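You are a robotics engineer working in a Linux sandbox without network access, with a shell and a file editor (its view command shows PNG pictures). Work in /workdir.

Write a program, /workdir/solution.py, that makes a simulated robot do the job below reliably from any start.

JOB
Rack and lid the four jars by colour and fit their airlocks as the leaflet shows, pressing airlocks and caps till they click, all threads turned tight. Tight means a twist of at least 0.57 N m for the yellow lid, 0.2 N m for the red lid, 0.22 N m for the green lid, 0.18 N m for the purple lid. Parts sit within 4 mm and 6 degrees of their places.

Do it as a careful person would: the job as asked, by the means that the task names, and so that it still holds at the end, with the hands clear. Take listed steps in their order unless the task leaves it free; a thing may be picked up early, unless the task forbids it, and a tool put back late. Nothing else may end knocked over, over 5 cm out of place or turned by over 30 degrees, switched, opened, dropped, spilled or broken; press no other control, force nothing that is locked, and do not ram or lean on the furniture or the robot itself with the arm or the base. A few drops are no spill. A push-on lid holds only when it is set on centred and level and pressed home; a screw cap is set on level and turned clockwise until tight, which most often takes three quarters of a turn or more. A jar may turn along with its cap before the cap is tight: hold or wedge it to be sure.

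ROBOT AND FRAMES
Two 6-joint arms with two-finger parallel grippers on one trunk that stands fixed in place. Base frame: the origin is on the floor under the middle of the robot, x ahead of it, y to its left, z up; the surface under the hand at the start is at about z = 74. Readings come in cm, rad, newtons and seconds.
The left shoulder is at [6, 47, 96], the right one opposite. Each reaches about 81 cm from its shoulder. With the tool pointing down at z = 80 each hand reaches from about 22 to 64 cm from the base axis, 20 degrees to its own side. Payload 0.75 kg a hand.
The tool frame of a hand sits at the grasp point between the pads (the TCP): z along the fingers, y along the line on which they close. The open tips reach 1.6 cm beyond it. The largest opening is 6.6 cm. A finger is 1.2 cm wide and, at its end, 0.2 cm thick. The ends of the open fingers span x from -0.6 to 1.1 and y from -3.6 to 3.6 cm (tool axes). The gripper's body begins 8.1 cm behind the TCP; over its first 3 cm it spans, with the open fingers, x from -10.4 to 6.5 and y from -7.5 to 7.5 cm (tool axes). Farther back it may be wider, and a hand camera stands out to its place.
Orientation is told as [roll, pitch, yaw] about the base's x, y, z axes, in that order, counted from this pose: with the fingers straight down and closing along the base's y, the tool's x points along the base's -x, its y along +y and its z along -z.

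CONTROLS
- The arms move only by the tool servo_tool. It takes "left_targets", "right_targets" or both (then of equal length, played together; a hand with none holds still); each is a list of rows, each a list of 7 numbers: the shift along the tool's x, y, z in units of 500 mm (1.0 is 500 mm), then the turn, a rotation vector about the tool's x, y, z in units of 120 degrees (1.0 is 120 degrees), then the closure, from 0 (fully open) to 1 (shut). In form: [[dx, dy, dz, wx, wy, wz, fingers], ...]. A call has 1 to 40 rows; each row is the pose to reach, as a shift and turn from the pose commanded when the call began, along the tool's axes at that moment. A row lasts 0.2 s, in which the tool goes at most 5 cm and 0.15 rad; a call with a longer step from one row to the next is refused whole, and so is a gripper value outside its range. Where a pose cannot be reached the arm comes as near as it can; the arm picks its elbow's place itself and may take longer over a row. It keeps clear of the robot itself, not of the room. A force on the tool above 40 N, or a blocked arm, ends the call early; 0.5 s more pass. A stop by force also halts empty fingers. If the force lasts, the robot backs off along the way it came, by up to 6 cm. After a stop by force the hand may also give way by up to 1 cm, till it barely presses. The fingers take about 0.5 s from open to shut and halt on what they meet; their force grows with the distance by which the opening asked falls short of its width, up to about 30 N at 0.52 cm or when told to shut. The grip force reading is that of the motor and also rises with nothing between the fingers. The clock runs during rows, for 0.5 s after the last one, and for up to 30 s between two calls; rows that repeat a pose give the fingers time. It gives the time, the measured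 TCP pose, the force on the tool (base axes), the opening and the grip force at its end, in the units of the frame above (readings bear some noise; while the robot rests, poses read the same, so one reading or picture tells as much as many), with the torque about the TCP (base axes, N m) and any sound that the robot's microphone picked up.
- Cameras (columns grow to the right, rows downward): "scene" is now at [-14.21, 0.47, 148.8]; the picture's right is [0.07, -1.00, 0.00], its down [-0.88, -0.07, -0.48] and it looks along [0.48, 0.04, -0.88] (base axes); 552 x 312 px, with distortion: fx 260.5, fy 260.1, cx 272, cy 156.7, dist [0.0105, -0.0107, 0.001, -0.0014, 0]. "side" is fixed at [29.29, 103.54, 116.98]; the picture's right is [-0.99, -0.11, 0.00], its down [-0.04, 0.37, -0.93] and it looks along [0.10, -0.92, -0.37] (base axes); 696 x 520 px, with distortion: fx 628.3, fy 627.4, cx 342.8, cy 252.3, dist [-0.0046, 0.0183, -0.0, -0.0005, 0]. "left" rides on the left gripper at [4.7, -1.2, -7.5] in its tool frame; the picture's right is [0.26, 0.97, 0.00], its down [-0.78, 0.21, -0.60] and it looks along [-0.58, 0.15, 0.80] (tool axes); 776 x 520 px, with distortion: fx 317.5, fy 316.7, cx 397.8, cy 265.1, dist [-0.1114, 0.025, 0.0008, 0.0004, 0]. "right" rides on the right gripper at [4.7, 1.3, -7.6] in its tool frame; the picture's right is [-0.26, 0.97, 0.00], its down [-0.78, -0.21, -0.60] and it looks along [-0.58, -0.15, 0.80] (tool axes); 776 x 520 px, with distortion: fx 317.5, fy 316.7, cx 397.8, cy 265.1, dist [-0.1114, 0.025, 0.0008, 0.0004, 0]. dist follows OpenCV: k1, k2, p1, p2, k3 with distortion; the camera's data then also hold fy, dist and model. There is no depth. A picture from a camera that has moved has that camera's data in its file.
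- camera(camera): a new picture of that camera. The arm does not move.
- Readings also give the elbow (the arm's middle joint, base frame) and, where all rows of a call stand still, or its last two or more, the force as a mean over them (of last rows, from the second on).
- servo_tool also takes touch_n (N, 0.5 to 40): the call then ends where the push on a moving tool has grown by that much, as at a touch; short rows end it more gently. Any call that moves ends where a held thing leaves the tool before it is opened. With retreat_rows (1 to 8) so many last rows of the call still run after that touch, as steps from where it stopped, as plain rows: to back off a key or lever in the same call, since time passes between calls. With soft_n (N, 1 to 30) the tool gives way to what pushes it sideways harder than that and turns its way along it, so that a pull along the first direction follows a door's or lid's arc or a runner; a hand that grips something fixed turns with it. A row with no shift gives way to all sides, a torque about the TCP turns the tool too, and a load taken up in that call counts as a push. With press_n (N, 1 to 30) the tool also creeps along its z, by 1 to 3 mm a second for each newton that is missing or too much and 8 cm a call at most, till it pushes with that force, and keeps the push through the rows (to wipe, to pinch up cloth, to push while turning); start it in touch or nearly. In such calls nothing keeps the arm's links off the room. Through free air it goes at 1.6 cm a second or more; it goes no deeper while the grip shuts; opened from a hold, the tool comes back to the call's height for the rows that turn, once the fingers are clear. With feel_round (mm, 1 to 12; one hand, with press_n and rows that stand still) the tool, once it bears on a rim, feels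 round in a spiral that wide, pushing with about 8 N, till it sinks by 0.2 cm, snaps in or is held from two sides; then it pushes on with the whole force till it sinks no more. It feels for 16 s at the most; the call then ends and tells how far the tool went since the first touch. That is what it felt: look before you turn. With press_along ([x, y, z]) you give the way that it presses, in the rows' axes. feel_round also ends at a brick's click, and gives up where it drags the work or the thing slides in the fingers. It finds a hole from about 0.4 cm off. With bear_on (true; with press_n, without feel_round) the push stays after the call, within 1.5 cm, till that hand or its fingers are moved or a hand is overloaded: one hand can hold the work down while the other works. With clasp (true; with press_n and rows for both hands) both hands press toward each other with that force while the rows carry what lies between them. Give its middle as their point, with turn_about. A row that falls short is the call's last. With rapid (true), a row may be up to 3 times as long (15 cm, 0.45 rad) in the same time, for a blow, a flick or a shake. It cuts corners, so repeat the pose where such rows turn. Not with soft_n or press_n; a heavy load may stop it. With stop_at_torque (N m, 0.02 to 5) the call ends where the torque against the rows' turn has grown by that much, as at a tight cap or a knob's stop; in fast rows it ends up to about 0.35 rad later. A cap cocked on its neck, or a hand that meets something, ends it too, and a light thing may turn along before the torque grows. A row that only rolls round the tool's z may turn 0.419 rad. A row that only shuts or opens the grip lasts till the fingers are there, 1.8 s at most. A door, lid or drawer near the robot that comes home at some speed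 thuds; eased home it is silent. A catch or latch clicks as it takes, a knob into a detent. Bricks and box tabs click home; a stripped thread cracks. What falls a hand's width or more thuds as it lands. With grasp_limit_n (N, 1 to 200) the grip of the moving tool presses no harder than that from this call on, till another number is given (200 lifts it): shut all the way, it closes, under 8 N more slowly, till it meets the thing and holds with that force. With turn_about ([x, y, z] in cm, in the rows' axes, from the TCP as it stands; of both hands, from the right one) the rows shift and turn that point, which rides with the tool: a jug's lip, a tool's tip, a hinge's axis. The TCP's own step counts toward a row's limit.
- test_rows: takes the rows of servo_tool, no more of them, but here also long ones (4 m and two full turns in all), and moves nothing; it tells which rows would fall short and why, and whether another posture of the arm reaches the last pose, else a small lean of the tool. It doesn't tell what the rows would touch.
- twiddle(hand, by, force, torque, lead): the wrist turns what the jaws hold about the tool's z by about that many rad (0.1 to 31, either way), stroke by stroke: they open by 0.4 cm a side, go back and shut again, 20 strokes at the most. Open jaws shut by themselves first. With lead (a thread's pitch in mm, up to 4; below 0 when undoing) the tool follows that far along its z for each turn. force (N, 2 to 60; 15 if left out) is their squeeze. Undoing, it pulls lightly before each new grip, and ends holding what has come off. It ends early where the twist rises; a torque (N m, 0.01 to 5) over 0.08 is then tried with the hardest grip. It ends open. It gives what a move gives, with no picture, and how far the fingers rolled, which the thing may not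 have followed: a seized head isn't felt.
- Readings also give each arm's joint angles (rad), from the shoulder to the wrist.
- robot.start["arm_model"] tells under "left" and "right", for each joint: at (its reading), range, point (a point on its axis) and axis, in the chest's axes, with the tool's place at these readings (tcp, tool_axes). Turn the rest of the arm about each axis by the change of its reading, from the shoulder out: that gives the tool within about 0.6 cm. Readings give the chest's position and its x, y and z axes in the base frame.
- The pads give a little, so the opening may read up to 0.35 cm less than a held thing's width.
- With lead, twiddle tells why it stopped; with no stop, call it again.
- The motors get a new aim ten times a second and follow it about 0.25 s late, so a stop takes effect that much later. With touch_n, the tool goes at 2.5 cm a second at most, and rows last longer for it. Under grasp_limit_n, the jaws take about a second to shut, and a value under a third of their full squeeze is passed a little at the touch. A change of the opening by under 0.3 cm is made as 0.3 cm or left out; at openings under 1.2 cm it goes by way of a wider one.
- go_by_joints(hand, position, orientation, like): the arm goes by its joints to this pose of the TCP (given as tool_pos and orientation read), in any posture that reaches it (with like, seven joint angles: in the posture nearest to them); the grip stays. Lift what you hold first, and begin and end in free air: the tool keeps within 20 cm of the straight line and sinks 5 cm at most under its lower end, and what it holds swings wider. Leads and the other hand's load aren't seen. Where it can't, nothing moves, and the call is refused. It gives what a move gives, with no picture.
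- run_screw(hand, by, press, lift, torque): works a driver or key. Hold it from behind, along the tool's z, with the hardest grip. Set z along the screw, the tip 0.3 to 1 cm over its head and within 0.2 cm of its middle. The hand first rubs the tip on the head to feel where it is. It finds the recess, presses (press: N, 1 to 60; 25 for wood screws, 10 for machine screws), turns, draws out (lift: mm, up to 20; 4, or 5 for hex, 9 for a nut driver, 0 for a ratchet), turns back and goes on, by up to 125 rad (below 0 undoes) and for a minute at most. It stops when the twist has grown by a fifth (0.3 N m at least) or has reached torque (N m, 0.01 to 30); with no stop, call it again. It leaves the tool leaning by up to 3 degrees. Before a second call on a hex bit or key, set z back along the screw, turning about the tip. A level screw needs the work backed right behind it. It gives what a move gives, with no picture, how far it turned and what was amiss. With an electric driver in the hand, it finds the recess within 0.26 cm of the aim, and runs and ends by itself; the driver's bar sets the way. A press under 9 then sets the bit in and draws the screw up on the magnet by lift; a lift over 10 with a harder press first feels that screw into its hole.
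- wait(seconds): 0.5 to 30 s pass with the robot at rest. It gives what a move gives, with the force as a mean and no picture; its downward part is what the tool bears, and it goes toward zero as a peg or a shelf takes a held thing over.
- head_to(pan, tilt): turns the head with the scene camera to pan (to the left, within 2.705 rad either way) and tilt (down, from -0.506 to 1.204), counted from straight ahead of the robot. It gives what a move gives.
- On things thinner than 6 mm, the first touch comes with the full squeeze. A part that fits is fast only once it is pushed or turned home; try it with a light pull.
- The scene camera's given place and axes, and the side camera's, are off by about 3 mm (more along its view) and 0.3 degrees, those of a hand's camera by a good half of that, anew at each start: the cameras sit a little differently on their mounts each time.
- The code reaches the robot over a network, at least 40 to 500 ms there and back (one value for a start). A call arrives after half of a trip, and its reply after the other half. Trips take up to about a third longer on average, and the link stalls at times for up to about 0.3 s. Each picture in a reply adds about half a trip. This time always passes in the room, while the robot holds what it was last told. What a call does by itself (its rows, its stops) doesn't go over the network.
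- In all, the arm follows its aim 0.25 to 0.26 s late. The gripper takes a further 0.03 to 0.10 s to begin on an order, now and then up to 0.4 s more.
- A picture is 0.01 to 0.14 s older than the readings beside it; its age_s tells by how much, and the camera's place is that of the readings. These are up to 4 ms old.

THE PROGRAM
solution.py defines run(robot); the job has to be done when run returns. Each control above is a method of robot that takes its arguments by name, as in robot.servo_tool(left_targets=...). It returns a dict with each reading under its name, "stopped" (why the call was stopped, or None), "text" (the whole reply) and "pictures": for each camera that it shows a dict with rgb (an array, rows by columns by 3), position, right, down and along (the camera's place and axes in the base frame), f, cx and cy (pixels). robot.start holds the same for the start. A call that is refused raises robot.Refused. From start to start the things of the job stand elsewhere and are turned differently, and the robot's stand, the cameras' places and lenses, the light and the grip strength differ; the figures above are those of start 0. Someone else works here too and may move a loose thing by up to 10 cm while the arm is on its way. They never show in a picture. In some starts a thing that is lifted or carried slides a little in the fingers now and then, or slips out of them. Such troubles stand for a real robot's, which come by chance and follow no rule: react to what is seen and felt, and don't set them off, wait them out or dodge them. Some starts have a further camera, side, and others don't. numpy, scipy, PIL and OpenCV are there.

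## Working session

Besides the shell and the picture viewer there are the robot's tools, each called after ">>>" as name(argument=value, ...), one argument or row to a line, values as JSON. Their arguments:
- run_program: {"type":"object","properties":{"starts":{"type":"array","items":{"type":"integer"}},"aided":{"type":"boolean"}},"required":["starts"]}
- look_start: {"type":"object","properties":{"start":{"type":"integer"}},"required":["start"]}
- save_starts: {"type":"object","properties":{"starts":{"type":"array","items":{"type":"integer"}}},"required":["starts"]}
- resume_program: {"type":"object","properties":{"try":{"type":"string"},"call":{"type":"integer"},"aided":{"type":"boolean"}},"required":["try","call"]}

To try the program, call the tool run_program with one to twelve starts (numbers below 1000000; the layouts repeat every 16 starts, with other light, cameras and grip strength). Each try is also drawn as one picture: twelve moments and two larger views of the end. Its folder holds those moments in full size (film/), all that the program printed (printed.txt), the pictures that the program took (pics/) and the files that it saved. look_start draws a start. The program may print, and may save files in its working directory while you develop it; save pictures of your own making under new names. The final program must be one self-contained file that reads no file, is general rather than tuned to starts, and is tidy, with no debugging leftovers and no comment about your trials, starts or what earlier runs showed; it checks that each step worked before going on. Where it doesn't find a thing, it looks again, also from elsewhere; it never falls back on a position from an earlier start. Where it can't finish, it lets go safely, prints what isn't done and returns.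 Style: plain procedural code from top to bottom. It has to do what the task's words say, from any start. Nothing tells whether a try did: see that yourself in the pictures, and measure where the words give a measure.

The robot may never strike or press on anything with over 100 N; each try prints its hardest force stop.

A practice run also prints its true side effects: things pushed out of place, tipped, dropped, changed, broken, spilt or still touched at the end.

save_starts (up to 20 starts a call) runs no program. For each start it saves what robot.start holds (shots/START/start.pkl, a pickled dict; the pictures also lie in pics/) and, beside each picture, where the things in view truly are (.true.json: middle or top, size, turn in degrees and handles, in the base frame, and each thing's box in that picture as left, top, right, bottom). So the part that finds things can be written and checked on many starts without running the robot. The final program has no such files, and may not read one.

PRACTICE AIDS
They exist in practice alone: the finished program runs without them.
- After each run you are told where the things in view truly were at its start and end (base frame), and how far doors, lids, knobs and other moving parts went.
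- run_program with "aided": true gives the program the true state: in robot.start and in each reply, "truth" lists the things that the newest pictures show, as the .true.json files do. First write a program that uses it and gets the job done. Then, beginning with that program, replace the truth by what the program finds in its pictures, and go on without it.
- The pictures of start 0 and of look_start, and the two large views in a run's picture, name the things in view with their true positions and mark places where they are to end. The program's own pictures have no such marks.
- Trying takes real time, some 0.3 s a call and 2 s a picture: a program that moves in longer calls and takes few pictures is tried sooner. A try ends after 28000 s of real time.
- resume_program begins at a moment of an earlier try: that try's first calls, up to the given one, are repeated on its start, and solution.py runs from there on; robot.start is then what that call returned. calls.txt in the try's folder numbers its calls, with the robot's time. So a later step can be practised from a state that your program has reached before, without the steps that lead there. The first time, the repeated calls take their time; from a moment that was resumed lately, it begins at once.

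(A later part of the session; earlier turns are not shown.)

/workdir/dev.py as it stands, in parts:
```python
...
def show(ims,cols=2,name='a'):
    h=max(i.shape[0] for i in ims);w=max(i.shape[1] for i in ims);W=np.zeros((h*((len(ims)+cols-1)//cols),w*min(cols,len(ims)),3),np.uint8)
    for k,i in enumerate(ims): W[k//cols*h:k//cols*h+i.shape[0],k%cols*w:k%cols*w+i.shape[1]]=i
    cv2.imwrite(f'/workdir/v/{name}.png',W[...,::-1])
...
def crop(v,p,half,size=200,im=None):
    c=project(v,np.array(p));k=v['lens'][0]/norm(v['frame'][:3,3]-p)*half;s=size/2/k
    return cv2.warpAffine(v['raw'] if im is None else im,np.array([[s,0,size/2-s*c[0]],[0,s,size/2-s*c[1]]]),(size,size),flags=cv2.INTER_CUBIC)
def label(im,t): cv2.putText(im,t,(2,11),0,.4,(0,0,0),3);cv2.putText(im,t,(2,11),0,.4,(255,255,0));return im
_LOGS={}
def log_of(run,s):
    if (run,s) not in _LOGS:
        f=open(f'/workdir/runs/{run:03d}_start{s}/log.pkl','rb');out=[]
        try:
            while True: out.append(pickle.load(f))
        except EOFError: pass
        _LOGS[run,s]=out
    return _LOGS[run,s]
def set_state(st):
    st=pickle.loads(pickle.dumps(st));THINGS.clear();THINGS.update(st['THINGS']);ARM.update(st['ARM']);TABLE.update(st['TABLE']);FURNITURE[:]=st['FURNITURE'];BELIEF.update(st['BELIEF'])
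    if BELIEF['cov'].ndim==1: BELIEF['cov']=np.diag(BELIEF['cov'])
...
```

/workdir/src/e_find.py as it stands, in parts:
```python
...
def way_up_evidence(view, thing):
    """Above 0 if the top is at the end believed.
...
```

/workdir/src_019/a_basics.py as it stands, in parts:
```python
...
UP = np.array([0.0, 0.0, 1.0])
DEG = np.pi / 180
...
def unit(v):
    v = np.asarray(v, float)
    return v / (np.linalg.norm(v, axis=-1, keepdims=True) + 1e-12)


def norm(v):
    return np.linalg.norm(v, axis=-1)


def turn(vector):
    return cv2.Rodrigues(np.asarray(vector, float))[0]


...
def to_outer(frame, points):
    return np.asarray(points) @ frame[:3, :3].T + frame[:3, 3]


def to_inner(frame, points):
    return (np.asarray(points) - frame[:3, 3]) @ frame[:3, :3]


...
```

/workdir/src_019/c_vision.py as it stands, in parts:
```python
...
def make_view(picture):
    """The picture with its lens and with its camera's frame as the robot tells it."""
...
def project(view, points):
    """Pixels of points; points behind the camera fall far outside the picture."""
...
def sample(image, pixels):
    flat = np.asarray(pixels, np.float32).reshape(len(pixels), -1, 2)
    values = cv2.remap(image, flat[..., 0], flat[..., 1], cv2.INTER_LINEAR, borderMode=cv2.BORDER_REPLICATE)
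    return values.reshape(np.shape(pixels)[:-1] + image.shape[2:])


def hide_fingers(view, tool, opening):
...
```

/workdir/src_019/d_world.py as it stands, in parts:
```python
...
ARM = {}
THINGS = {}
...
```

```bash
cd /workdir && cat src/f_motion.py src/g_space.py; cat dev.py; cat t49.py
```

```text
# ---------------------------------------------------------------- moving
# The joints are soft springs with friction. Their torques tell how far each lags behind its command,
# so commands are led ahead by what friction and a wanted push will take.

STIFFNESS = np.array([180.0, 143.0, 280.0, 55.0, 110.0, 30.0])
FRICTION = np.array([0.38, 2.2, 1.55, 0.11, 0.33, 0.06])
UNBORNE = np.array([0.0, 0.45, 0.15, 0.0, 0.0, 0.0])
SAG = np.array([0.0, 0.002, 0.0015, 0.008, 0.008, 0.0])
FULL_OPENING = 6.6


def push_torques(hand, angles, push):
    """The joint torques with which the tool pushes down by so many N."""
    return -push * jacobian(hand, angles)[2] / 100


def motor_torques(hand):
    angles, push = ARM[hand]["angles"], ARM[hand]["push"]
    _, points, axes = arm_chain(hand, angles)
    force, moment = ROBOT["reading"][hand + "_ft_force"] - push * UP, ROBOT["reading"][hand + "_wrist_torque"]
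    return push_torques(hand, angles, push) - np.cross(axes, points[4] - points) @ force / 100 - axes @ moment


def command_for(hand, angles, torques):
    return tool_at(hand, angles + torques / STIFFNESS - SAG * gravity_load(hand, angles))


def spring_torques(hand):
    """The joint torques that the lag behind the command tells."""
    angles = ARM[hand]["angles"]
    return np.nan_to_num(angles_for(hand, ARM[hand]["command"]) - angles + SAG * gravity_load(hand, angles)) * STIFFNESS


def reckon_command(hand, added_doubt):
    """Blends the command as it was sent with the one that the torques tell."""
    arm = ARM[hand]
    felt = command_for(hand, arm["angles"], motor_torques(hand))
    doubt = arm["doubt"] + added_doubt
    gain = doubt / (doubt + (300 if arm["push"] or arm["bound"] else 1))
    arm.update(command=nudged(arm["command"], gain * step_between(arm["command"], felt)), doubt=doubt * (1 - gain))


def send_commands(commands, **options):
    """One servo call for one hand or both; steps that are too long are split. False if it was stopped."""
    rows = {hand: [ARM[hand]["command"]] for hand in commands}
    for poses in zip(*commands.values()):
        steps = [step_between(rows[hand][-1], command) for hand, command in zip(commands, poses)]
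        parts = int(max(max(norm(step[:3]) / 4.8, norm(step[3:]) / 0.145) for step in steps)) + 1
        for hand, step in zip(commands, steps):
            rows[hand] += [nudged(rows[hand][-1], step * (i + 1) / parts) for i in range(parts)]
    for hand, poses in rows.items():
        options[hand + "_targets"] = [[*map(float, np.r_[step[:3, 3] / 50, turn_vector(step[:3, :3]) / (120 * DEG)]),
                                       ARM[hand]["closure"]] for step in inverse(poses[0]) @ poses[1:41]]
    reading = ROBOT["robot"].servo_tool(**options)
    ROBOT["heard"] += reading["text"]
    take_reading(reading)
    for hand, poses in rows.items():
        moved = step_between(poses[0], poses[-1])
        ARM[hand]["command"] = poses[:41][-1]
        reckon_command(hand, 0.4 + (norm(moved[:3]) / 15) ** 2 + norm(moved[3:]) ** 2)
    if reading["stopped"]:
        for hand in HANDS:
            ARM[hand]["push"] = 0.0
            reckon_command(hand, 1e6)
    return not reading["stopped"]


def commands_along(hand, path, pushes):
    """Commanded poses that lead the soft arm along true joint angles while it pushes down so hard."""
    last = ARM[hand]["angles"]
    side = np.clip((spring_torques(hand) + UNBORNE) / FRICTION, -1, 1) * (ARM[hand]["push"] == 0)
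    commands = []
    for angles, push in zip(path, pushes):
        motor = angles - joint_error(hand, angles)
        side = np.clip(side + (motor - last) / 0.0015, -1, 1)
        torques = push_torques(hand, angles, push) if push else side * FRICTION - UNBORNE
        commands.append(command_for(hand, motor, torques))
        last = motor
    return commands + [commands[-1] if pushes[-1] else command_for(hand, last, -UNBORNE)]


def follow(paths, rest=1, push=0.0):
    """Leads the hands along paths of true joint angles. False if that is impossible or was stopped."""
    if any(np.isnan(path).any() for path in paths.values()):
        return False
    count = max(len(path) for path in paths.values()) + rest
    commands = {}
    for hand, path in paths.items():
        pushes = ARM[hand]["push"] + (push - ARM[hand]["push"]) * ramp(np.arange(count), -1, min(3, count - 1))
        commands[hand] = np.array(commands_along(hand, list(path) + [path[-1]] * (count - len(path)), pushes))
        ARM[hand]["push"] = push
    return all(send_commands({hand: poses[rows] for hand, poses in commands.items()})
               for rows in np.array_split(np.arange(count + 1), count // 24 + 1))


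def goal_angles(hand, tools):
    """The true joint angles at which the hand truly has these poses."""
    return angles_for(hand, inverse(base_error(hand)) @ tools)


def line_path(hand, start, end, speed):
    """Joint angles along a straight line at about this many cm a second."""
    step = step_between(start, end)
    count = int(max(norm(step[:3]) / (0.2 * speed), norm(step[3:]) / min(0.1, 0.025 * speed))) + 1
    return goal_angles(hand, np.array([nudged(start, step * (i + 1) / count) for i in range(count)]))


def go_straight(hand, goal, speed=10.0, rest=1, push=0.0):
    return follow({hand: line_path(hand, ARM[hand]["tool"], goal, speed)}, rest, push)


def settle(hand, goal, within=0.08, tries=3):
    """Repeats small corrections till the hand rests at the goal; a joint that stays short is led further."""
    lead, before, most = 0.0, 0.0, 0.8 * FRICTION / STIFFNESS
    for _ in range(tries):
        miss = step_between(ARM[hand]["tool"], goal)
        if norm(miss[:3] * [1, 1, 0.5]) < within and norm(miss[3:]) < 0.15 * within:
            break
        short = goal_angles(hand, goal) - true_angles(hand)
        lead, before = np.clip(lead + 0.8 * short, -most, most) * (short * before > 0), short
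        follow({hand: line_path(hand, ARM[hand]["tool"], goal, 3.0) + lead}, 2)


def set_opening(hand, opening):
    ARM[hand]["closure"] = float(np.clip(1 - opening / FULL_OPENING, 0, 1))
    send_commands({hand: [ARM[hand]["command"]]})


def joint_path(hand, start, end, speed=18.0):
    probes = [tool_at(hand, start + (end - start) * s) for s in np.linspace(0, 1, 7)]
    steps = np.array([step_between(a, b) for a, b in zip(probes, probes[1:])])
    count = int(6 * max(norm(steps[:, :3]).max() / (0.2 * speed), norm(steps[:, 3:]).max() / 0.12)) + 1
    return start + (end - start) * np.c_[np.r_[0.3, 1:count + 1] / count]


# ---------------------------------------------------------------- keeping clear
# A hand is a set of balls: x, y, z in its tool frame, and radius.

BODY = np.array([[x, y, -9.6, 2.3] for x in (-1.5, 1.5) for y in (-6, -3, 0, 3, 6)]
                + [[5.4, y, -8.4, 2.0] for y in (-1.3, 1.3)]
                + [[0, 0, -13, 3.9], [0, 0, -16.5, 3.9], [0, 0, -20, 4.5], [-4.5, 0, -13.5, 2.6], [-8, 0, -12.8, 3.8]])
FINGER_SLICES = np.array([[1.7, 0.55, 0.0, 0.3], [0.7, 0.85, 0.1, 0.7], [-0.5, 1.2, 0.2, 1.2], [-2.0, 1.5, 0.35, 1.8],
                          [-3.6, 1.9, 0.5, 2.4], [-5.2, 2.4, 0.65, 3.1], [-7.0, 2.2, 0.75, 3.4]])
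PLATFORM = {"drums": [], "boxes": [([-19.5, 0, 70], [40, 70, 13.3])]}
ENOUGH_ROOM = 2.5


def hand_balls(opening):
    fingers = [[0.3 + across * half, side * (opening / 2 + out), z, 0] for z, half, inner, outer in FINGER_SLICES
               for side in (-1, 1) for across, out in ((-1, inner), (1, inner), (-1, outer), (0, outer), (1, outer))]
    return np.vstack([fingers, BODY])


def surface_points(kind):
    angle = np.arange(12) * np.pi / 6
    points = [np.c_[radius * np.cos(angle), radius * np.sin(angle), 0 * angle + z]
              for radius, low, high in SHAPES[kind]["drums"] for z in np.linspace(low, high, int((high - low) / 2) + 2)]
    for middle, half in SHAPES[kind]["boxes"]:
        points += [np.linspace(a, b, int(norm(b - a)) + 1) for z in (0.5 - half[2], half[2])
                   for a, b, _ in rectangle_sides(middle + z * UP, *half[:2])]
    return np.vstack(points)


def distance_to(solid, points):
    """How far points, given in a shape's own frame, lie outside it."""
    beyond = [abs(points - middle) - half for middle, half in solid["boxes"]]
    beyond += [np.stack([norm(points[..., :2]) - radius, abs(points[..., 2] - (low + high) / 2) - (high - low) / 2], -1)
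               for radius, low, high in solid["drums"]]
    return np.min([norm(np.maximum(b, 0)) + np.minimum(b.max(-1), 0) for b in beyond], 0)


def room_around(points, radii, ignore=()):
    """For each set of balls, the least distance to the furniture and to the things at rest."""
    room = np.full(points.shape[:-1], ENOUGH_ROOM) + radii
    solids = [(SHAPES[thing["kind"]], thing["pose"]) for thing in known_things()
              if thing["name"] not in ignore and not hand_holding(thing)]
    for solid, frame in solids + FURNITURE + [(PLATFORM, np.eye(4))]:
        reach = np.hypot(solid.get("radius", np.inf), solid.get("half", 0)) + room
        near = (abs(points[..., 1] - frame[1, 3]) < reach) & (abs(points[..., 0] - frame[0, 3]) < reach)
        if near.any():
            room[near] = np.minimum(room[near], distance_to(solid, to_inner(frame, points[near])))
    return (room - radii).min(-1)


def placed_balls(tools, balls):
    return balls[:, :3] @ np.swapaxes(tools[..., :3, :3], -1, -2) + tools[..., None, :3, 3]


def clearance(tools, balls, ignore=()):
    points = placed_balls(tools, balls)
    return np.minimum(room_around(points, balls[:, 3], ignore), (points[..., 2] - balls[:, 3]).min(-1) - TABLE_Z)


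def laden_balls(hand):
    loads = [to_outer(inverse(ARM[hand]["tool"]) @ thing["pose"], surface_points(thing["kind"]))
             for thing in known_things() if hand_holding(thing) == hand]
    return np.vstack([hand_balls(ARM[hand]["opening"])] + [np.c_[load, np.zeros(len(load))] for load in loads])


def posture_cost(hand, tools):
    """How awkward each pose is for the arm; infinite where it can't be held."""
    angles = goal_angles(hand, tools)
    stretch = norm(tools[..., :3, 3] - 19.98 * tools[..., :3, 2] - SHOULDER[hand])
    fold = angles[..., 4] - 0.6 * np.minimum(np.cos(angles[..., 5]), 0)
    fine = ((angles > JOINT_LOW + 0.22) & (angles < JOINT_HIGH - [0.1, 0.07, 0.1, 0.7, 0.2, 0.22])).all(-1)
    fine &= (angles[..., 4] > 0.36) & (stretch < 58.7) & (fold < 2.2)
    cost = (np.maximum(stretch - 51, 0) / 3.5) ** 2 + 2 * ramp(-angles[..., 4], -0.65, -0.36)
    return np.where(fine, cost + 0.06 * angles[..., 5] ** 2, np.inf)


def pointing(heading, tilt):
    """The tool's axes when it points down, leant by tilt toward the heading, its camera on the near side."""
    return turn([0, 0, heading]) @ turn([0, -tilt, 0]) @ TOOL_DOWN


def spare_room(tools, ends, balls):
    """How much more room than wanted the hand has at each pose; near a way's ends it may be as tight as there."""
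    wanted = (clearance(ends, balls) - 0.3 + 0.25 * norm(tools[..., None, :3, 3] - ends[:, :3, 3])).min(-1)
    return clearance(tools, balls) - np.minimum(wanted, 2.0)


def raised(hand, tool, height, balls):
    """A handy pose at this height to which the way up from the tool's pose is clear."""
    inward = unit((SHOULDER[hand] - tool[:3, 3]) * [1, 1, 0])
    shifts = np.array([(height - tool[2, 3]) * UP + back * inward + side * np.cross(UP, inward)
                       for back in (0, -3, 2, 4, 7, 11, 16, 22) for side in (0, -4, 4, -9, 9)])
    ways = np.array([[shifted(tool, share * shift) for share in np.linspace(0.1, 1, 8)] for shift in shifts])
    awkward = np.minimum(posture_cost(hand, ways), 200)
    cramped = -np.minimum(spare_room(ways, tool[None], balls).min(1), 0)
    return ways[np.argmin(0.4 * norm(shifts[:, :2]) + awkward[:, -1] + 0.2 * awkward.mean(1) + 20 * cramped), -1]


def route_through(hand, stops, speed):
    """A path that goes straight up and down, as far as the wrist allows, and by the joints in between."""
    legs = []
    for number, (start, end) in enumerate(zip(stops, stops[1:])):
        line = line_path(hand, start, end, 0.8 * speed)
        keeps_line = len(stops) > 2 and number != 1 and (line[:, 4] > 0.3).all()
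        legs.append(line if keeps_line else joint_path(hand, goal_angles(hand, start), goal_angles(hand, end), speed))
    return np.vstack(legs)


def travel(hand, goal, speed=18.0):
    """Moves to the goal by the lowest route that keeps clear of everything."""
    ends, balls, tried = np.array([ARM[hand]["tool"], goal]), laden_balls(hand), []
    for rise in (None, 0, 3, 6, 10, 14, 19):
        tops = [] if rise is None else [raised(hand, end, ends[:, 2, 3].max() + rise, balls) for end in ends]
        stops = np.array([ends[0], *tops, goal])
        if not np.isnan(goal_angles(hand, stops)).any():
            path = route_through(hand, stops, speed)
            tools = np.array([base_error(hand) @ tool_at(hand, angles)
                              for angles in np.r_[path, (path[1:] + path[:-1]) / 2]])
            tried.append((spare_room(tools, ends, balls).min(), stops))
            if tried[-1][0] >= 0:
                break
    margin, stops = max(tried, key=lambda route: route[0], default=(-np.inf, None))
    return margin > -1.2 and follow({hand: route_through(hand, stops, speed if margin > -0.2 else speed / 2)})


def park(hand):
    side = np.sign(SHOULDER[hand][1])
    spot = pose([28, 50 * side, 105], pointing(0, 0.1))
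    return norm(ARM[hand]["tool"][:3, 3] - spot[:3, 3]) < 6 or travel(hand, spot, 22)


def go_to_see(hand, point, distance, slant=25, swing=0):
    """Puts the hand's camera so far from the point; it looks down at about this slant and swing, in degrees."""
    bearing = np.arctan2(*(point - SHOULDER[hand])[1::-1])
    turns = np.array([[a, b] for a in range(-90, 91, 15) for b in range(-20, 51, 10)])
    spot = ARM[hand]["mount"][:3, 3] * [1, 0, 1] + distance * np.array([-0.28, 0, 0.96])
    tools = np.array([pose(point, pointing(bearing + a * DEG, b * DEG)) @ pose(-spot) for a, b in turns])
    cost = posture_cost(hand, tools) + (((turns - [swing, slant - 16]) / [25, 12]) ** 2).sum(1)
    cost += 40 * (ENOUGH_ROOM - clearance(tools, laden_balls(hand)))
    return cost.min() < 60 and park(OTHER[hand]) and travel(hand, tools[np.argmin(cost)])
"""offline helpers"""
import glob,pickle,sys,json,time
import numpy as np, cv2
np.set_printoptions(precision=2,suppress=True,linewidth=190)
for _f in sorted(glob.glob('/workdir/src/[a-j]_*.py')): exec(compile(open(_f).read(),_f,'exec'),globals())
def from_truth(T):
    out=[]
    for i,t in enumerate(T):
        w=t['name'].split();k=w[-1]
        R=turn([0,0,t['yaw']*DEG]) if k=='rack' else np.eye(3)
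        out.append({'name':f'{k}{i}','kind':k,'colour':w[0],'pose':pose(t['centre'],R),'tilt':t['tilt']})
    return out
def draw(view,things,scene=None,sc=2,mask=True):
    im=cv2.resize(view['rgb'].astype(np.uint8),None,fx=sc,fy=sc,interpolation=cv2.INTER_CUBIC)
    if mask:
        cs,_=cv2.findContours(cv2.resize(view['hidden'],None,fx=sc,fy=sc),cv2.RETR_LIST,cv2.CHAIN_APPROX_NONE);cv2.drawContours(im,cs,-1,(90,90,255),1)
    for t in things:
        e=visible_edges(view,t,scene if scene is not None else things)
        if not len(e['pixels']): continue
        search_edges(view,e,t['colour'],3);g=agreement(e['offset'],e['score'],np.zeros(len(e['pixels'])),1.2).max(1)
        for p,a in zip(e['pixels'],g): cv2.circle(im,tuple((((p+.5)*sc-.5)*16).astype(int)),16,(0,255,255) if a>.3 else (255,0,255),-1,cv2.LINE_AA,4)
    return im
def show(ims,cols=2,name='a'):
    h=max(i.shape[0] for i in ims);w=max(i.shape[1] for i in ims);W=np.zeros((h*((len(ims)+cols-1)//cols),w*min(cols,len(ims)),3),np.uint8)
    for k,i in enumerate(ims): W[k//cols*h:k//cols*h+i.shape[0],k%cols*w:k%cols*w+i.shape[1]]=i
    cv2.imwrite(f'/workdir/v/{name}.png',W[...,::-1])
def load_views(s,run='011'):
    L=pickle.load(open(f'/workdir/runs/{run}_start{s}/log.pkl','rb'));V,T=pickle.load(open(f'/workdir/runs/{run}_start{s}/views.pkl','rb'));out=[]
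    for tag,i,d,tools in V:
        p=dict(L[i][2]['pictures'][d['camera']]);p['rgb']=cv2.imdecode(p['rgb'],1);v=make_view(p);v.update(d,tag=tag,raw=p['rgb'],tools=tools,index=i)
        if d['camera'] in HANDS: hide_fingers(v,tools[d['camera']],6.6)
        out.append(v)
    return out,T
def crop(v,p,half,size=200,im=None):
    c=project(v,np.array(p));k=v['lens'][0]/norm(v['frame'][:3,3]-p)*half;s=size/2/k
    return cv2.warpAffine(v['raw'] if im is None else im,np.array([[s,0,size/2-s*c[0]],[0,s,size/2-s*c[1]]]),(size,size),flags=cv2.INTER_CUBIC)
def label(im,t): cv2.putText(im,t,(2,11),0,.4,(0,0,0),3);cv2.putText(im,t,(2,11),0,.4,(255,255,0));return im
_LOGS={}
def log_of(run,s):
    if (run,s) not in _LOGS:
        f=open(f'/workdir/runs/{run:03d}_start{s}/log.pkl','rb');out=[]
        try:
            while True: out.append(pickle.load(f))
        except EOFError: pass
        _LOGS[run,s]=out
    return _LOGS[run,s]
def set_state(st):
    st=pickle.loads(pickle.dumps(st));THINGS.clear();THINGS.update(st['THINGS']);ARM.update(st['ARM']);TABLE.update(st['TABLE']);FURNITURE[:]=st['FURNITURE'];BELIEF.update(st['BELIEF'])
    if BELIEF['cov'].ndim==1: BELIEF['cov']=np.diag(BELIEF['cov'])
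def view_at(run,s,call):
    """the view of the look at or before this call, with the state after it"""
    L=log_of(run,s);r=[r for r in L if r[1]=='look' and r[0]<=call][-1];c=[x for x in L if x[0]==r[0] and x[1]=='camera'][0]
    set_state(r[3]);cam=r[2]['camera'];p=dict(c[3]['pictures'][cam]);p['rgb']=cv2.imdecode(p['rgb'],1);v=make_view(p);v['told']=v['frame'];v.update(r[2],raw=p['rgb'],truth=c[3].get('truth'),call=r[0])
    hide_fingers(v,ARM[cam]['tool'],ARM[cam]['opening']);return v
def snap(run,s,call,name=None,half=5,size=330,marks=True):
    v=view_at(run,s,call)
    if name is None: return label(cv2.resize(draw(v,known_things(),sc=1) if marks else v['raw'],None,fx=size/520,fy=size/520,interpolation=cv2.INTER_AREA)[::-1,::-1].copy(),f'{s}:{v["call"]}')
    p=THINGS[name]['pose'][:3,3];c=project(v,p);k=v['lens'][0]/norm(v['frame'][:3,3]-p)*half;sc=size/2/k
    im=cv2.warpAffine(v['raw'],np.array([[sc,0,size/2-sc*c[0]],[0,sc,size/2-sc*c[1]]]),(size,size),flags=cv2.INTER_CUBIC)
    for t in known_things() if marks else ():
        e=matched_edges(v,t,3)
        if e:
            g=agreement(e['offset'],e['score'],np.zeros(len(e['pixels'])),1.5).max(1)
            for q,a in zip(e['pixels'],g): cv2.circle(im,tuple(np.clip(((q-c)*sc+size/2)*16,-9999,99999).astype(int).tolist()),20,(0,255,255) if a>.3 else (255,0,255),-1,cv2.LINE_AA,4)
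    return label(im[::-1,::-1].copy(),f'{s}:{v["call"]} {name} m{THINGS[name]["match"]:.2f}')
exec(open("dev.py").read())
for s,lim in ((211,722),(222,780)):
    L=log_of(19,s)
    for r in L:
        if r[1]=='look' and r[0]<lim:
            t=r[3]['THINGS']['float 4']
            if t['known'] and t['on'] is None and t['share']>.5 and norm(t['pose'][:3,3]-r[2]['frame'][:3,3])<37:
                v=view_at(19,s,r[0]);t=THINGS['float 4'];eye=to_inner(t['pose'],v['frame'][:3,3])
                T=[x for x in v['truth'] if 'float' in x['name'] and norm(t['pose'][:3,3]-x['centre'])<3]
                print(s,r[0],'d%.0f'%norm(eye),'f%.2f'%unit(eye)[2],'m%.2f w%.2f e%.2f'%(t['match'],t['way_up'],way_up_evidence(v,t)),t['pose'][:3,2],T and {k:T[0][k] for k in T[0] if k in('yaw','tilt')})
print(T)
```

```bash
cd /workdir && cat s.py; cat ed.py; ls runs | tail -50; df -h . | tail -1
```

```text
#!/usr/bin/env python3
"""s.py run start call[:name[:half]] ...  (-n no marks, -cN cols, -sN size)"""
from dev import *
o={x[1]:x[2:] for x in sys.argv[1:] if x[0]=='-'};a=[x for x in sys.argv[1:] if x[0]!='-'];ims=[];s=int(a[1])
for x in a[2:]:
    if x[0]=='@': s=int(x[1:]);continue
    w=x.split(':');ims.append(snap(int(a[0]),s,int(w[0]),w[1].replace('_',' ') if len(w)>1 else None,float(w[2]) if len(w)>2 else 5,int(o.get('s',330)),'n' not in o))
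show(ims,int(o.get('c',3)))
def sub(p,*pairs):
    import glob
    p=glob.glob('/workdir/src/'+p+'_*')[0] if len(p)==1 else p
    s=open(p).read()
    for a,b in zip(pairs[::2],pairs[1::2]):
        assert a in s,(p,a);s=s.replace(a,b)
    open(p,'w').write(s)
def func(p,text,after=None):
    """replace (or insert after another) a top-level function"""
    import glob,re
    p=glob.glob('/workdir/src/'+p+'_*')[0];s=open(p).read();text=text.strip('\n')+'\n'
    name=after or re.match(r'def (\w+)',text).group(1)
    m=re.search(r'^def '+name+r'\(.*?\n(?=\n\n\S|\Z)',s,re.S|re.M);assert m,name
    open(p,'w').write(s[:m.end()]+'\n\n'+text+s[m.end():] if after else s[:m.start()]+text+s[m.end():])
def drop(p,name):
    import glob,re
    p=glob.glob('/workdir/src/'+p+'_*')[0];s=open(p).read()
    m=re.search(r'\n\n^def '+name+r'\(.*?\n(?=\n\n\S|\Z)',s,re.S|re.M);assert m,name
    open(p,'w').write(s[:m.start()]+s[m.end():])
013_start0
013_start3
014_start0
014_start1
014_start11
014_start12
014_start2
014_start4
014_start5
014_start7
014_start8
014_start9
015_start1
015_start10
015_start11
015_start13
015_start14
015_start15
015_start2
015_start3
015_start6
015_start8
016_start112
016_start113
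016_start114
016_start116
016_start117
016_start118
016_start119
016_start120
016_start121
016_start124
016_start125
016_start127
017_start0
017_start3
018_start0
018_start3
019_start208
019_start210
019_start211
019_start212
019_start213
019_start214
019_start215
019_start217
019_start218
019_start219
019_start220
019_start222
/dev/vda        252G   15G   67G  18% /
```

```bash
cd /workdir && cat > t50.py <<'EOF'
exec(open("dev.py").read())
import os
out=[]
for d in sorted(glob.glob('runs/01[4569]_start*')):
    run,s=int(d[5:8]),int(d.split('start')[1])
    if not os.path.exists(d+'/log.pkl'): continue
    L=log_of(run,s)
    for r in L:
        if r[1]=='look':
            for n,t in r[3]['THINGS'].items():
                if t['kind']=='float' and t['known'] and t['on'] is None and abs(t['pose'][2,2])<.6 and t['share']>.5 and t['match']>.36 and norm(t['pose'][:3,3]-r[2]['frame'][:3,3])<37:
                    c=[x for x in L if x[0]==r[0] and x[1]=='camera'][0]
                    T=[x for x in c[3].get('truth',[]) if 'float' in x['name'] and norm(t['pose'][:3,3]-x['centre'])<2.5]
                    out.append(dict(run=run,s=s,call=r[0],name=n,look=r,cam=c[3]['pictures'][r[2]['camera']],T=T[0] if T else None))
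    _LOGS.clear()
pickle.dump(out,open('v/lying.pkl','wb'))
from collections import Counter
print(len(out),Counter((o['run'],o['s'],o['name']) for o in out))
for o in out[::25]:
    t=o['look'][3]['THINGS'][o['name']];print(o['run'],o['s'],o['call'],o['name'],round(np.arctan2(t['pose'][1,2],t['pose'][0,2])/DEG),o['T'] and {k:o['T'][k] for k in ('yaw','tilt')})
EOF
OMP_NUM_THREADS=1 python3 t50.py
```

```text
350 Counter({(14, 12, 'float 3'): 26, (16, 127, 'float 4'): 26, (15, 15, 'float 3'): 25, (15, 3, 'float 4'): 25, (15, 6, 'float 3'): 25, (14, 7, 'float 4'): 22, (19, 211, 'float 4'): 22, (19, 214, 'float 2'): 22, (19, 222, 'float 4'): 22, (16, 118, 'float 3'): 21, (15, 11, 'float 3'): 20, (16, 124, 'float 4'): 16, (14, 11, 'float 3'): 15, (19, 220, 'float 4'): 14, (19, 219, 'float 3'): 12, (19, 215, 'float 4'): 11, (15, 14, 'float 4'): 10, (16, 119, 'float 4'): 10, (16, 121, 'float 4'): 3, (15, 15, 'float 4'): 2, (15, 3, 'float 2'): 1})
14 11 12 float 3 4 {'yaw': -87.0, 'tilt': 89}
14 12 682 float 3 6 {'yaw': 96.0, 'tilt': 90}
14 7 820 float 4 0 {'yaw': -90.0, 'tilt': 90}
15 11 736 float 3 -179 {'yaw': -91.0, 'tilt': 89}
15 15 74 float 3 -178 {'yaw': -88.0, 'tilt': 90}
15 3 518 float 4 89 {'yaw': -179.0, 'tilt': 89}
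15 6 76 float 3 -180 {'yaw': -91.0, 'tilt': 89}
16 118 80 float 3 1 {'yaw': -91.0, 'tilt': 89}
16 119 733 float 4 -90 {'yaw': 180.0, 'tilt': 90}
16 127 70 float 4 -178 {'yaw': -88.0, 'tilt': 90}
19 211 531 float 4 91 {'yaw': -179.0, 'tilt': 89}
19 214 160 float 2 179 {'yaw': -91.0, 'tilt': 89}
19 215 756 float 4 -90 {'yaw': -180.0, 'tilt': 90}
19 220 753 float 4 -89 {'yaw': 1.0, 'tilt': 90}
```

```bash
cd /workdir && cat > t51.py <<'EOF'
exec(open("dev.py").read())
D=pickle.load(open('v/lying.pkl','rb'))
def vw(o):
    r=o['look'];set_state(r[3]);cam=r[2]['camera'];p=dict(o['cam']);p['rgb']=cv2.imdecode(p['rgb'],1);v=make_view(p);v['told']=v['frame'];v.update(r[2],raw=p['rgb'],call=r[0]);hide_fingers(v,ARM[cam]['tool'],ARM[cam]['opening']);return v,THINGS[o['name']]
if __name__=='__main__':
    from itertools import groupby
    ims=[]
    D.sort(key=lambda o:(o['run'],o['s'],o['name'],o['call']))
    for k,g in groupby(D,key=lambda o:(o['run'],o['s'],o['name'])):
        g=list(g);line=[]
        for o in g:
            v,t=vw(o);eye=to_inner(t['pose'],v['frame'][:3,3])
            line.append('%d:d%.0f,f%.1f,a%d,e%.1f'%(o['call'],norm(eye),unit(eye)[2],round(np.arctan2(t['pose'][1,2],t['pose'][0,2])/DEG/90),way_up_evidence(v,t)))
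        print(k,' '.join(line[:3]+['...']+line[-6:]))
        if len(g)>5:
            for o in (g[0],g[-3],g[-2]):
                v,t=vw(o);im=crop(v,t['pose'][:3,3],2.6,190);c=project(v,t['pose'][:3,3]);q=project(v,to_outer(t['pose'],[0,0,2.3]));sc=190/2/(v['lens'][0]/norm(v['frame'][:3,3]-t['pose'][:3,3])*2.6)
                cv2.circle(im,tuple(((q-c)*sc+95).astype(int).tolist()),3,(255,0,0),-1)
                ims.append(label(im[::-1,::-1].copy(),f"{o['run']}/{o['s']}:{o['call']} e{way_up_evidence(v,t):.1f}"))
    show(ims,9)
EOF
OMP_NUM_THREADS=1 python3 t51.py
```

```text
(14, 7, 'float 4') 14:d33,f0.4,a-2,e0.1 646:d24,f0.5,a-2,e-0.0 654:d21,f0.6,a-2,e-0.1 ... 839:d13,f0.2,a0,e1.0 842:d11,f0.2,a0,e0.3 855:d17,f0.0,a-2,e1.0 858:d16,f0.4,a-2,e1.0 860:d13,f0.3,a-2,e1.0 863:d10,f0.4,a-2,e1.0
(14, 11, 'float 3') 12:d30,f0.0,a0,e-0.7 66:d37,f0.1,a0,e-0.1 68:d36,f0.1,a0,e-0.0 ... 939:d23,f0.0,a0,e0.0 942:d23,f-0.6,a0,e0.0 944:d23,f-0.4,a0,e-0.3 946:d16,f0.3,a0,e-1.0 948:d13,f0.2,a0,e-1.0 950:d10,f0.2,a0,e-1.0
(14, 12, 'float 3') 14:d33,f-0.6,a0,e1.6 32:d36,f-0.8,a0,e0.6 36:d28,f-0.5,a0,e0.4 ... 808:d36,f-0.8,a0,e0.9 825:d33,f-0.8,a0,e1.0 827:d28,f-0.5,a0,e1.1 887:d16,f-0.5,a0,e0.9 889:d12,f-0.5,a0,e0.8 900:d28,f-0.6,a0,e0.5
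(15, 3, 'float 2') 10:d37,f0.6,a1,e-0.4 ... 10:d37,f0.6,a1,e-0.4
(15, 3, 'float 4') 14:d29,f0.1,a1,e-0.0 464:d35,f-0.8,a-1,e0.8 466:d32,f-0.9,a-1,e-0.4 ... 686:d23,f0.5,a1,e0.0 688:d23,f0.0,a1,e-0.2 690:d23,f0.0,a1,e0.0 692:d16,f-0.0,a-1,e1.0 694:d17,f0.4,a-1,e1.0 696:d13,f0.3,a-1,e1.0
(15, 6, 'float 3') 12:d29,f0.0,a2,e0.0 66:d34,f0.1,a2,e0.1 68:d33,f0.1,a-2,e0.4 ... 687:d16,f-0.3,a-2,e1.0 705:d16,f0.1,a-2,e1.0 707:d12,f0.2,a2,e1.0 720:d16,f0.1,a-1,e1.0 723:d16,f0.4,a-1,e1.0 725:d12,f0.3,a-1,e1.0
(15, 11, 'float 3') 12:d29,f-0.2,a-2,e0.0 66:d37,f0.2,a0,e-0.2 68:d36,f0.2,a0,e-0.0 ... 740:d23,f0.1,a-2,e1.0 742:d16,f0.1,a-2,e1.0 744:d12,f0.2,a-2,e1.0 757:d16,f0.1,a-2,e1.0 760:d16,f0.4,a-2,e1.0 762:d13,f0.3,a-2,e1.0
(15, 14, 'float 4') 14:d31,f0.2,a1,e-0.0 33:d30,f0.1,a1,e-0.7 610:d18,f-0.4,a1,e0.0 ... 760:d23,f0.5,a1,e-0.3 762:d23,f0.1,a1,e-0.3 764:d23,f0.1,a1,e0.0 766:d17,f-0.2,a-1,e-1.0 769:d16,f0.4,a-1,e1.0 771:d13,f0.3,a-1,e1.0
(15, 15, 'float 3') 12:d32,f-0.1,a-2,e1.0 30:d28,f0.2,a-2,e0.0 63:d29,f0.0,a-2,e0.6 ... 490:d31,f-0.0,a-2,e0.7 734:d17,f0.1,a-2,e1.0 736:d13,f0.2,a-2,e1.0 750:d16,f0.1,a-1,e1.0 753:d16,f0.4,a-1,e1.0 755:d12,f0.3,a-1,e1.0
(15, 15, 'float 4') 14:d30,f-0.8,a0,e0.6 540:d25,f-0.9,a0,e0.6 ... 14:d30,f-0.8,a0,e0.6 540:d25,f-0.9,a0,e0.6
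(16, 118, 'float 3') 12:d29,f-0.0,a0,e0.0 68:d35,f-0.0,a0,e0.0 70:d34,f-0.0,a0,e-0.0 ... 717:d13,f-0.4,a-2,e0.0 738:d16,f0.1,a-2,e1.0 740:d12,f0.2,a-2,e1.0 753:d16,f0.1,a-1,e1.0 756:d16,f0.4,a-1,e1.0 758:d13,f0.3,a-1,e1.0
(16, 119, 'float 4') 14:d33,f-0.5,a0,e0.2 551:d24,f-0.6,a0,e0.5 558:d20,f-0.6,a0,e0.4 ... 713:d16,f-0.4,a0,e1.0 715:d15,f-0.5,a0,e1.0 717:d12,f-0.5,a0,e1.0 731:d16,f-0.5,a-1,e1.0 733:d16,f0.4,a-1,e1.0 735:d12,f0.3,a-1,e1.0
(16, 121, 'float 4') 520:d20,f-0.8,a0,e1.1 522:d16,f-0.8,a0,e0.4 526:d17,f-0.7,a0,e0.8 ... 520:d20,f-0.8,a0,e1.1 522:d16,f-0.8,a0,e0.4 526:d17,f-0.7,a0,e0.8
(16, 124, 'float 4') 14:d33,f-0.5,a0,e0.9 614:d28,f-0.6,a0,e0.7 616:d24,f-0.7,a0,e0.0 ... 701:d22,f-0.8,a0,e0.4 776:d16,f-0.5,a0,e0.3 778:d12,f-0.6,a0,e0.6 792:d16,f-0.6,a-1,e1.5 794:d16,f0.4,a-1,e1.0 796:d12,f0.3,a-1,e1.0
(16, 127, 'float 4') 12:d32,f-0.2,a2,e0.2 30:d29,f-0.0,a2,e0.3 66:d29,f0.1,a-2,e0.7 ... 720:d21,f-0.4,a-2,e0.7 762:d17,f0.3,a-2,e1.0 764:d13,f0.4,a-2,e1.0 777:d17,f0.3,a-1,e0.7 780:d17,f0.4,a-1,e0.5 782:d13,f0.3,a-1,e1.0
(19, 211, 'float 4') 14:d31,f0.2,a1,e-0.0 473:d35,f0.8,a1,e-0.6 482:d32,f0.9,a1,e0.6 ... 711:d16,f0.4,a2,e-0.0 713:d16,f0.3,a2,e-0.1 715:d12,f0.2,a2,e0.1 855:d15,f-0.3,a1,e1.0 858:d16,f0.4,a1,e1.0 860:d12,f0.3,a1,e1.0
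(19, 214, 'float 2') 12:d30,f0.1,a-2,e1.0 65:d34,f0.1,a2,e-0.0 67:d33,f0.1,a2,e0.0 ... 671:d16,f-0.2,a2,e1.0 689:d17,f0.3,a2,e1.0 691:d13,f0.4,a2,e1.0 704:d17,f0.3,a-2,e0.4 707:d17,f0.4,a-2,e0.5 709:d13,f0.3,a-2,e1.0
(19, 215, 'float 4') 14:d33,f0.4,a-2,e0.2 581:d24,f0.5,a-2,e-0.0 588:d20,f-0.6,a0,e0.9 ... 691:d22,f-0.7,a0,e1.2 739:d16,f-0.4,a0,e1.0 741:d12,f-0.5,a0,e1.0 754:d16,f-0.5,a-1,e1.0 756:d16,f0.4,a-1,e1.0 758:d13,f0.3,a-1,e1.0
(19, 219, 'float 3') 12:d30,f0.1,a0,e-0.0 65:d37,f-0.1,a-2,e0.5 67:d36,f-0.1,a-2,e1.0 ... 200:d37,f-0.1,a-2,e1.0 206:d35,f-0.1,a-2,e0.0 209:d36,f-0.1,a-2,e1.0 211:d35,f-0.1,a-2,e0.0 215:d35,f-0.2,a-2,e0.0 1096:d31,f-0.6,a-2,e-0.0
(19, 220, 'float 4') 14:d33,f-0.6,a0,e1.1 530:d22,f-0.6,a0,e1.6 532:d18,f-0.7,a0,e1.6 ... 621:d22,f-0.7,a0,e-0.0 738:d16,f-0.5,a0,e1.0 740:d13,f-0.6,a0,e1.0 753:d16,f-0.5,a-1,e1.3 755:d16,f0.4,a-1,e1.0 757:d13,f0.3,a-1,e1.0
(19, 222, 'float 4') 14:d31,f0.2,a1,e-0.0 571:d31,f0.7,a1,e0.3 573:d28,f0.8,a1,e0.3 ... 842:d16,f-0.9,a1,e1.6 845:d16,f-0.1,a1,e1.0 847:d13,f-0.1,a1,e1.0 863:d16,f-0.3,a-1,e-1.0 866:d16,f0.4,a-1,e1.0 868:d13,f0.3,a-1,e1.0
```

View /workdir/v/a.png

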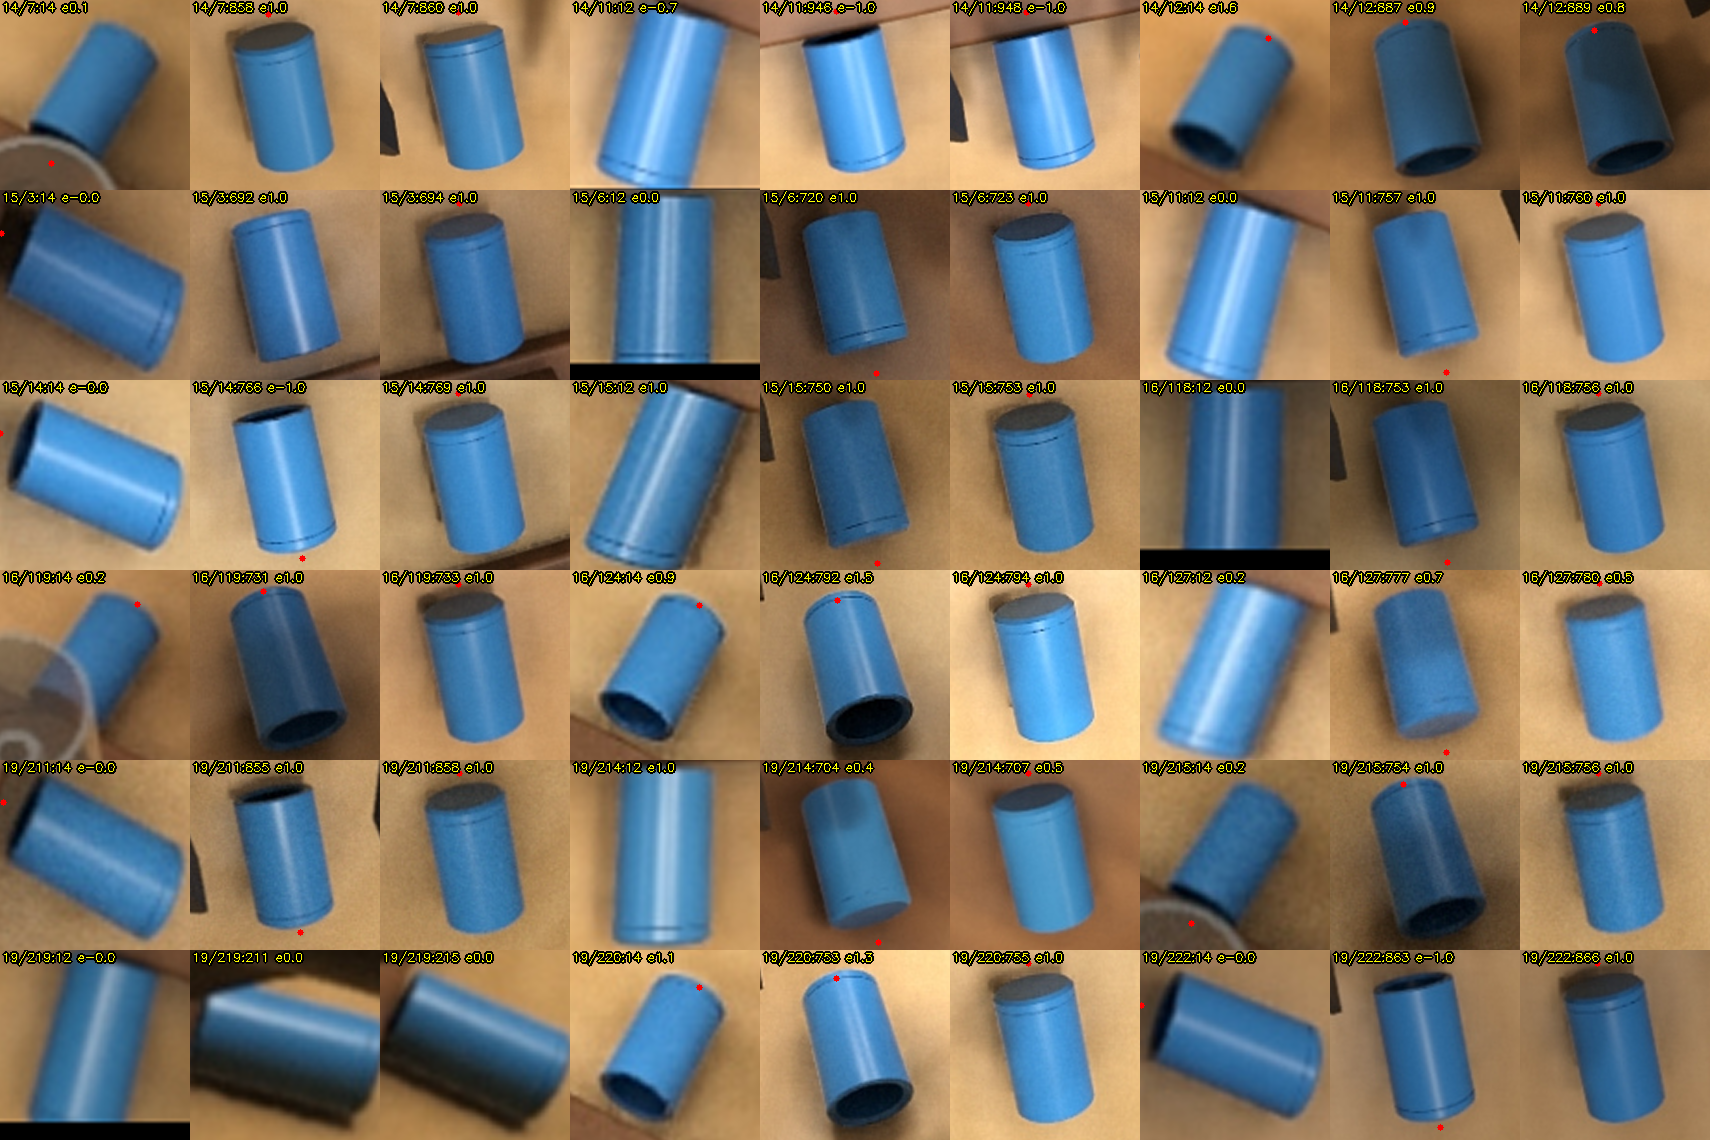

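```bash
cd /workdir && cat > t52.py <<'EOF'
__name__='x';exec(open("t51.py").read())
ims=[]
for o in D:
    if (o['run'],o['s']) in ((19,211),(19,222)) or (o['call']<15):
        v,t=vw(o);eye=to_inner(t['pose'],v['frame'][:3,3])
        if abs(unit(eye)[2])>.7: continue
        near=unit(eye*[1,1,0])*1.06
        arc=np.array([[turn(a*UP)@near+z*UP for z in np.arange(-2.4,2.41,.02)] for a in np.linspace(-.9,.9,50)])
        im=sample(v['rgb'],project(v,to_outer(t['pose'],arc))).astype(np.uint8).copy()
        for z in (-1.7,1.7): im[-6:,int((z+2.4)/.02)]=255
        ims.append(label(np.pad(im,((12,2),(2,2),(0,0))),f"{o['s']}:{o['call']} d{norm(eye):.0f} f{unit(eye)[2]:.1f} e{way_up_evidence(v,t):.1f} m{t['match']:.2f}"))
show(ims,6)
EOF
OMP_NUM_THREADS=1 python3 t52.py
```

```text
(no output)
```

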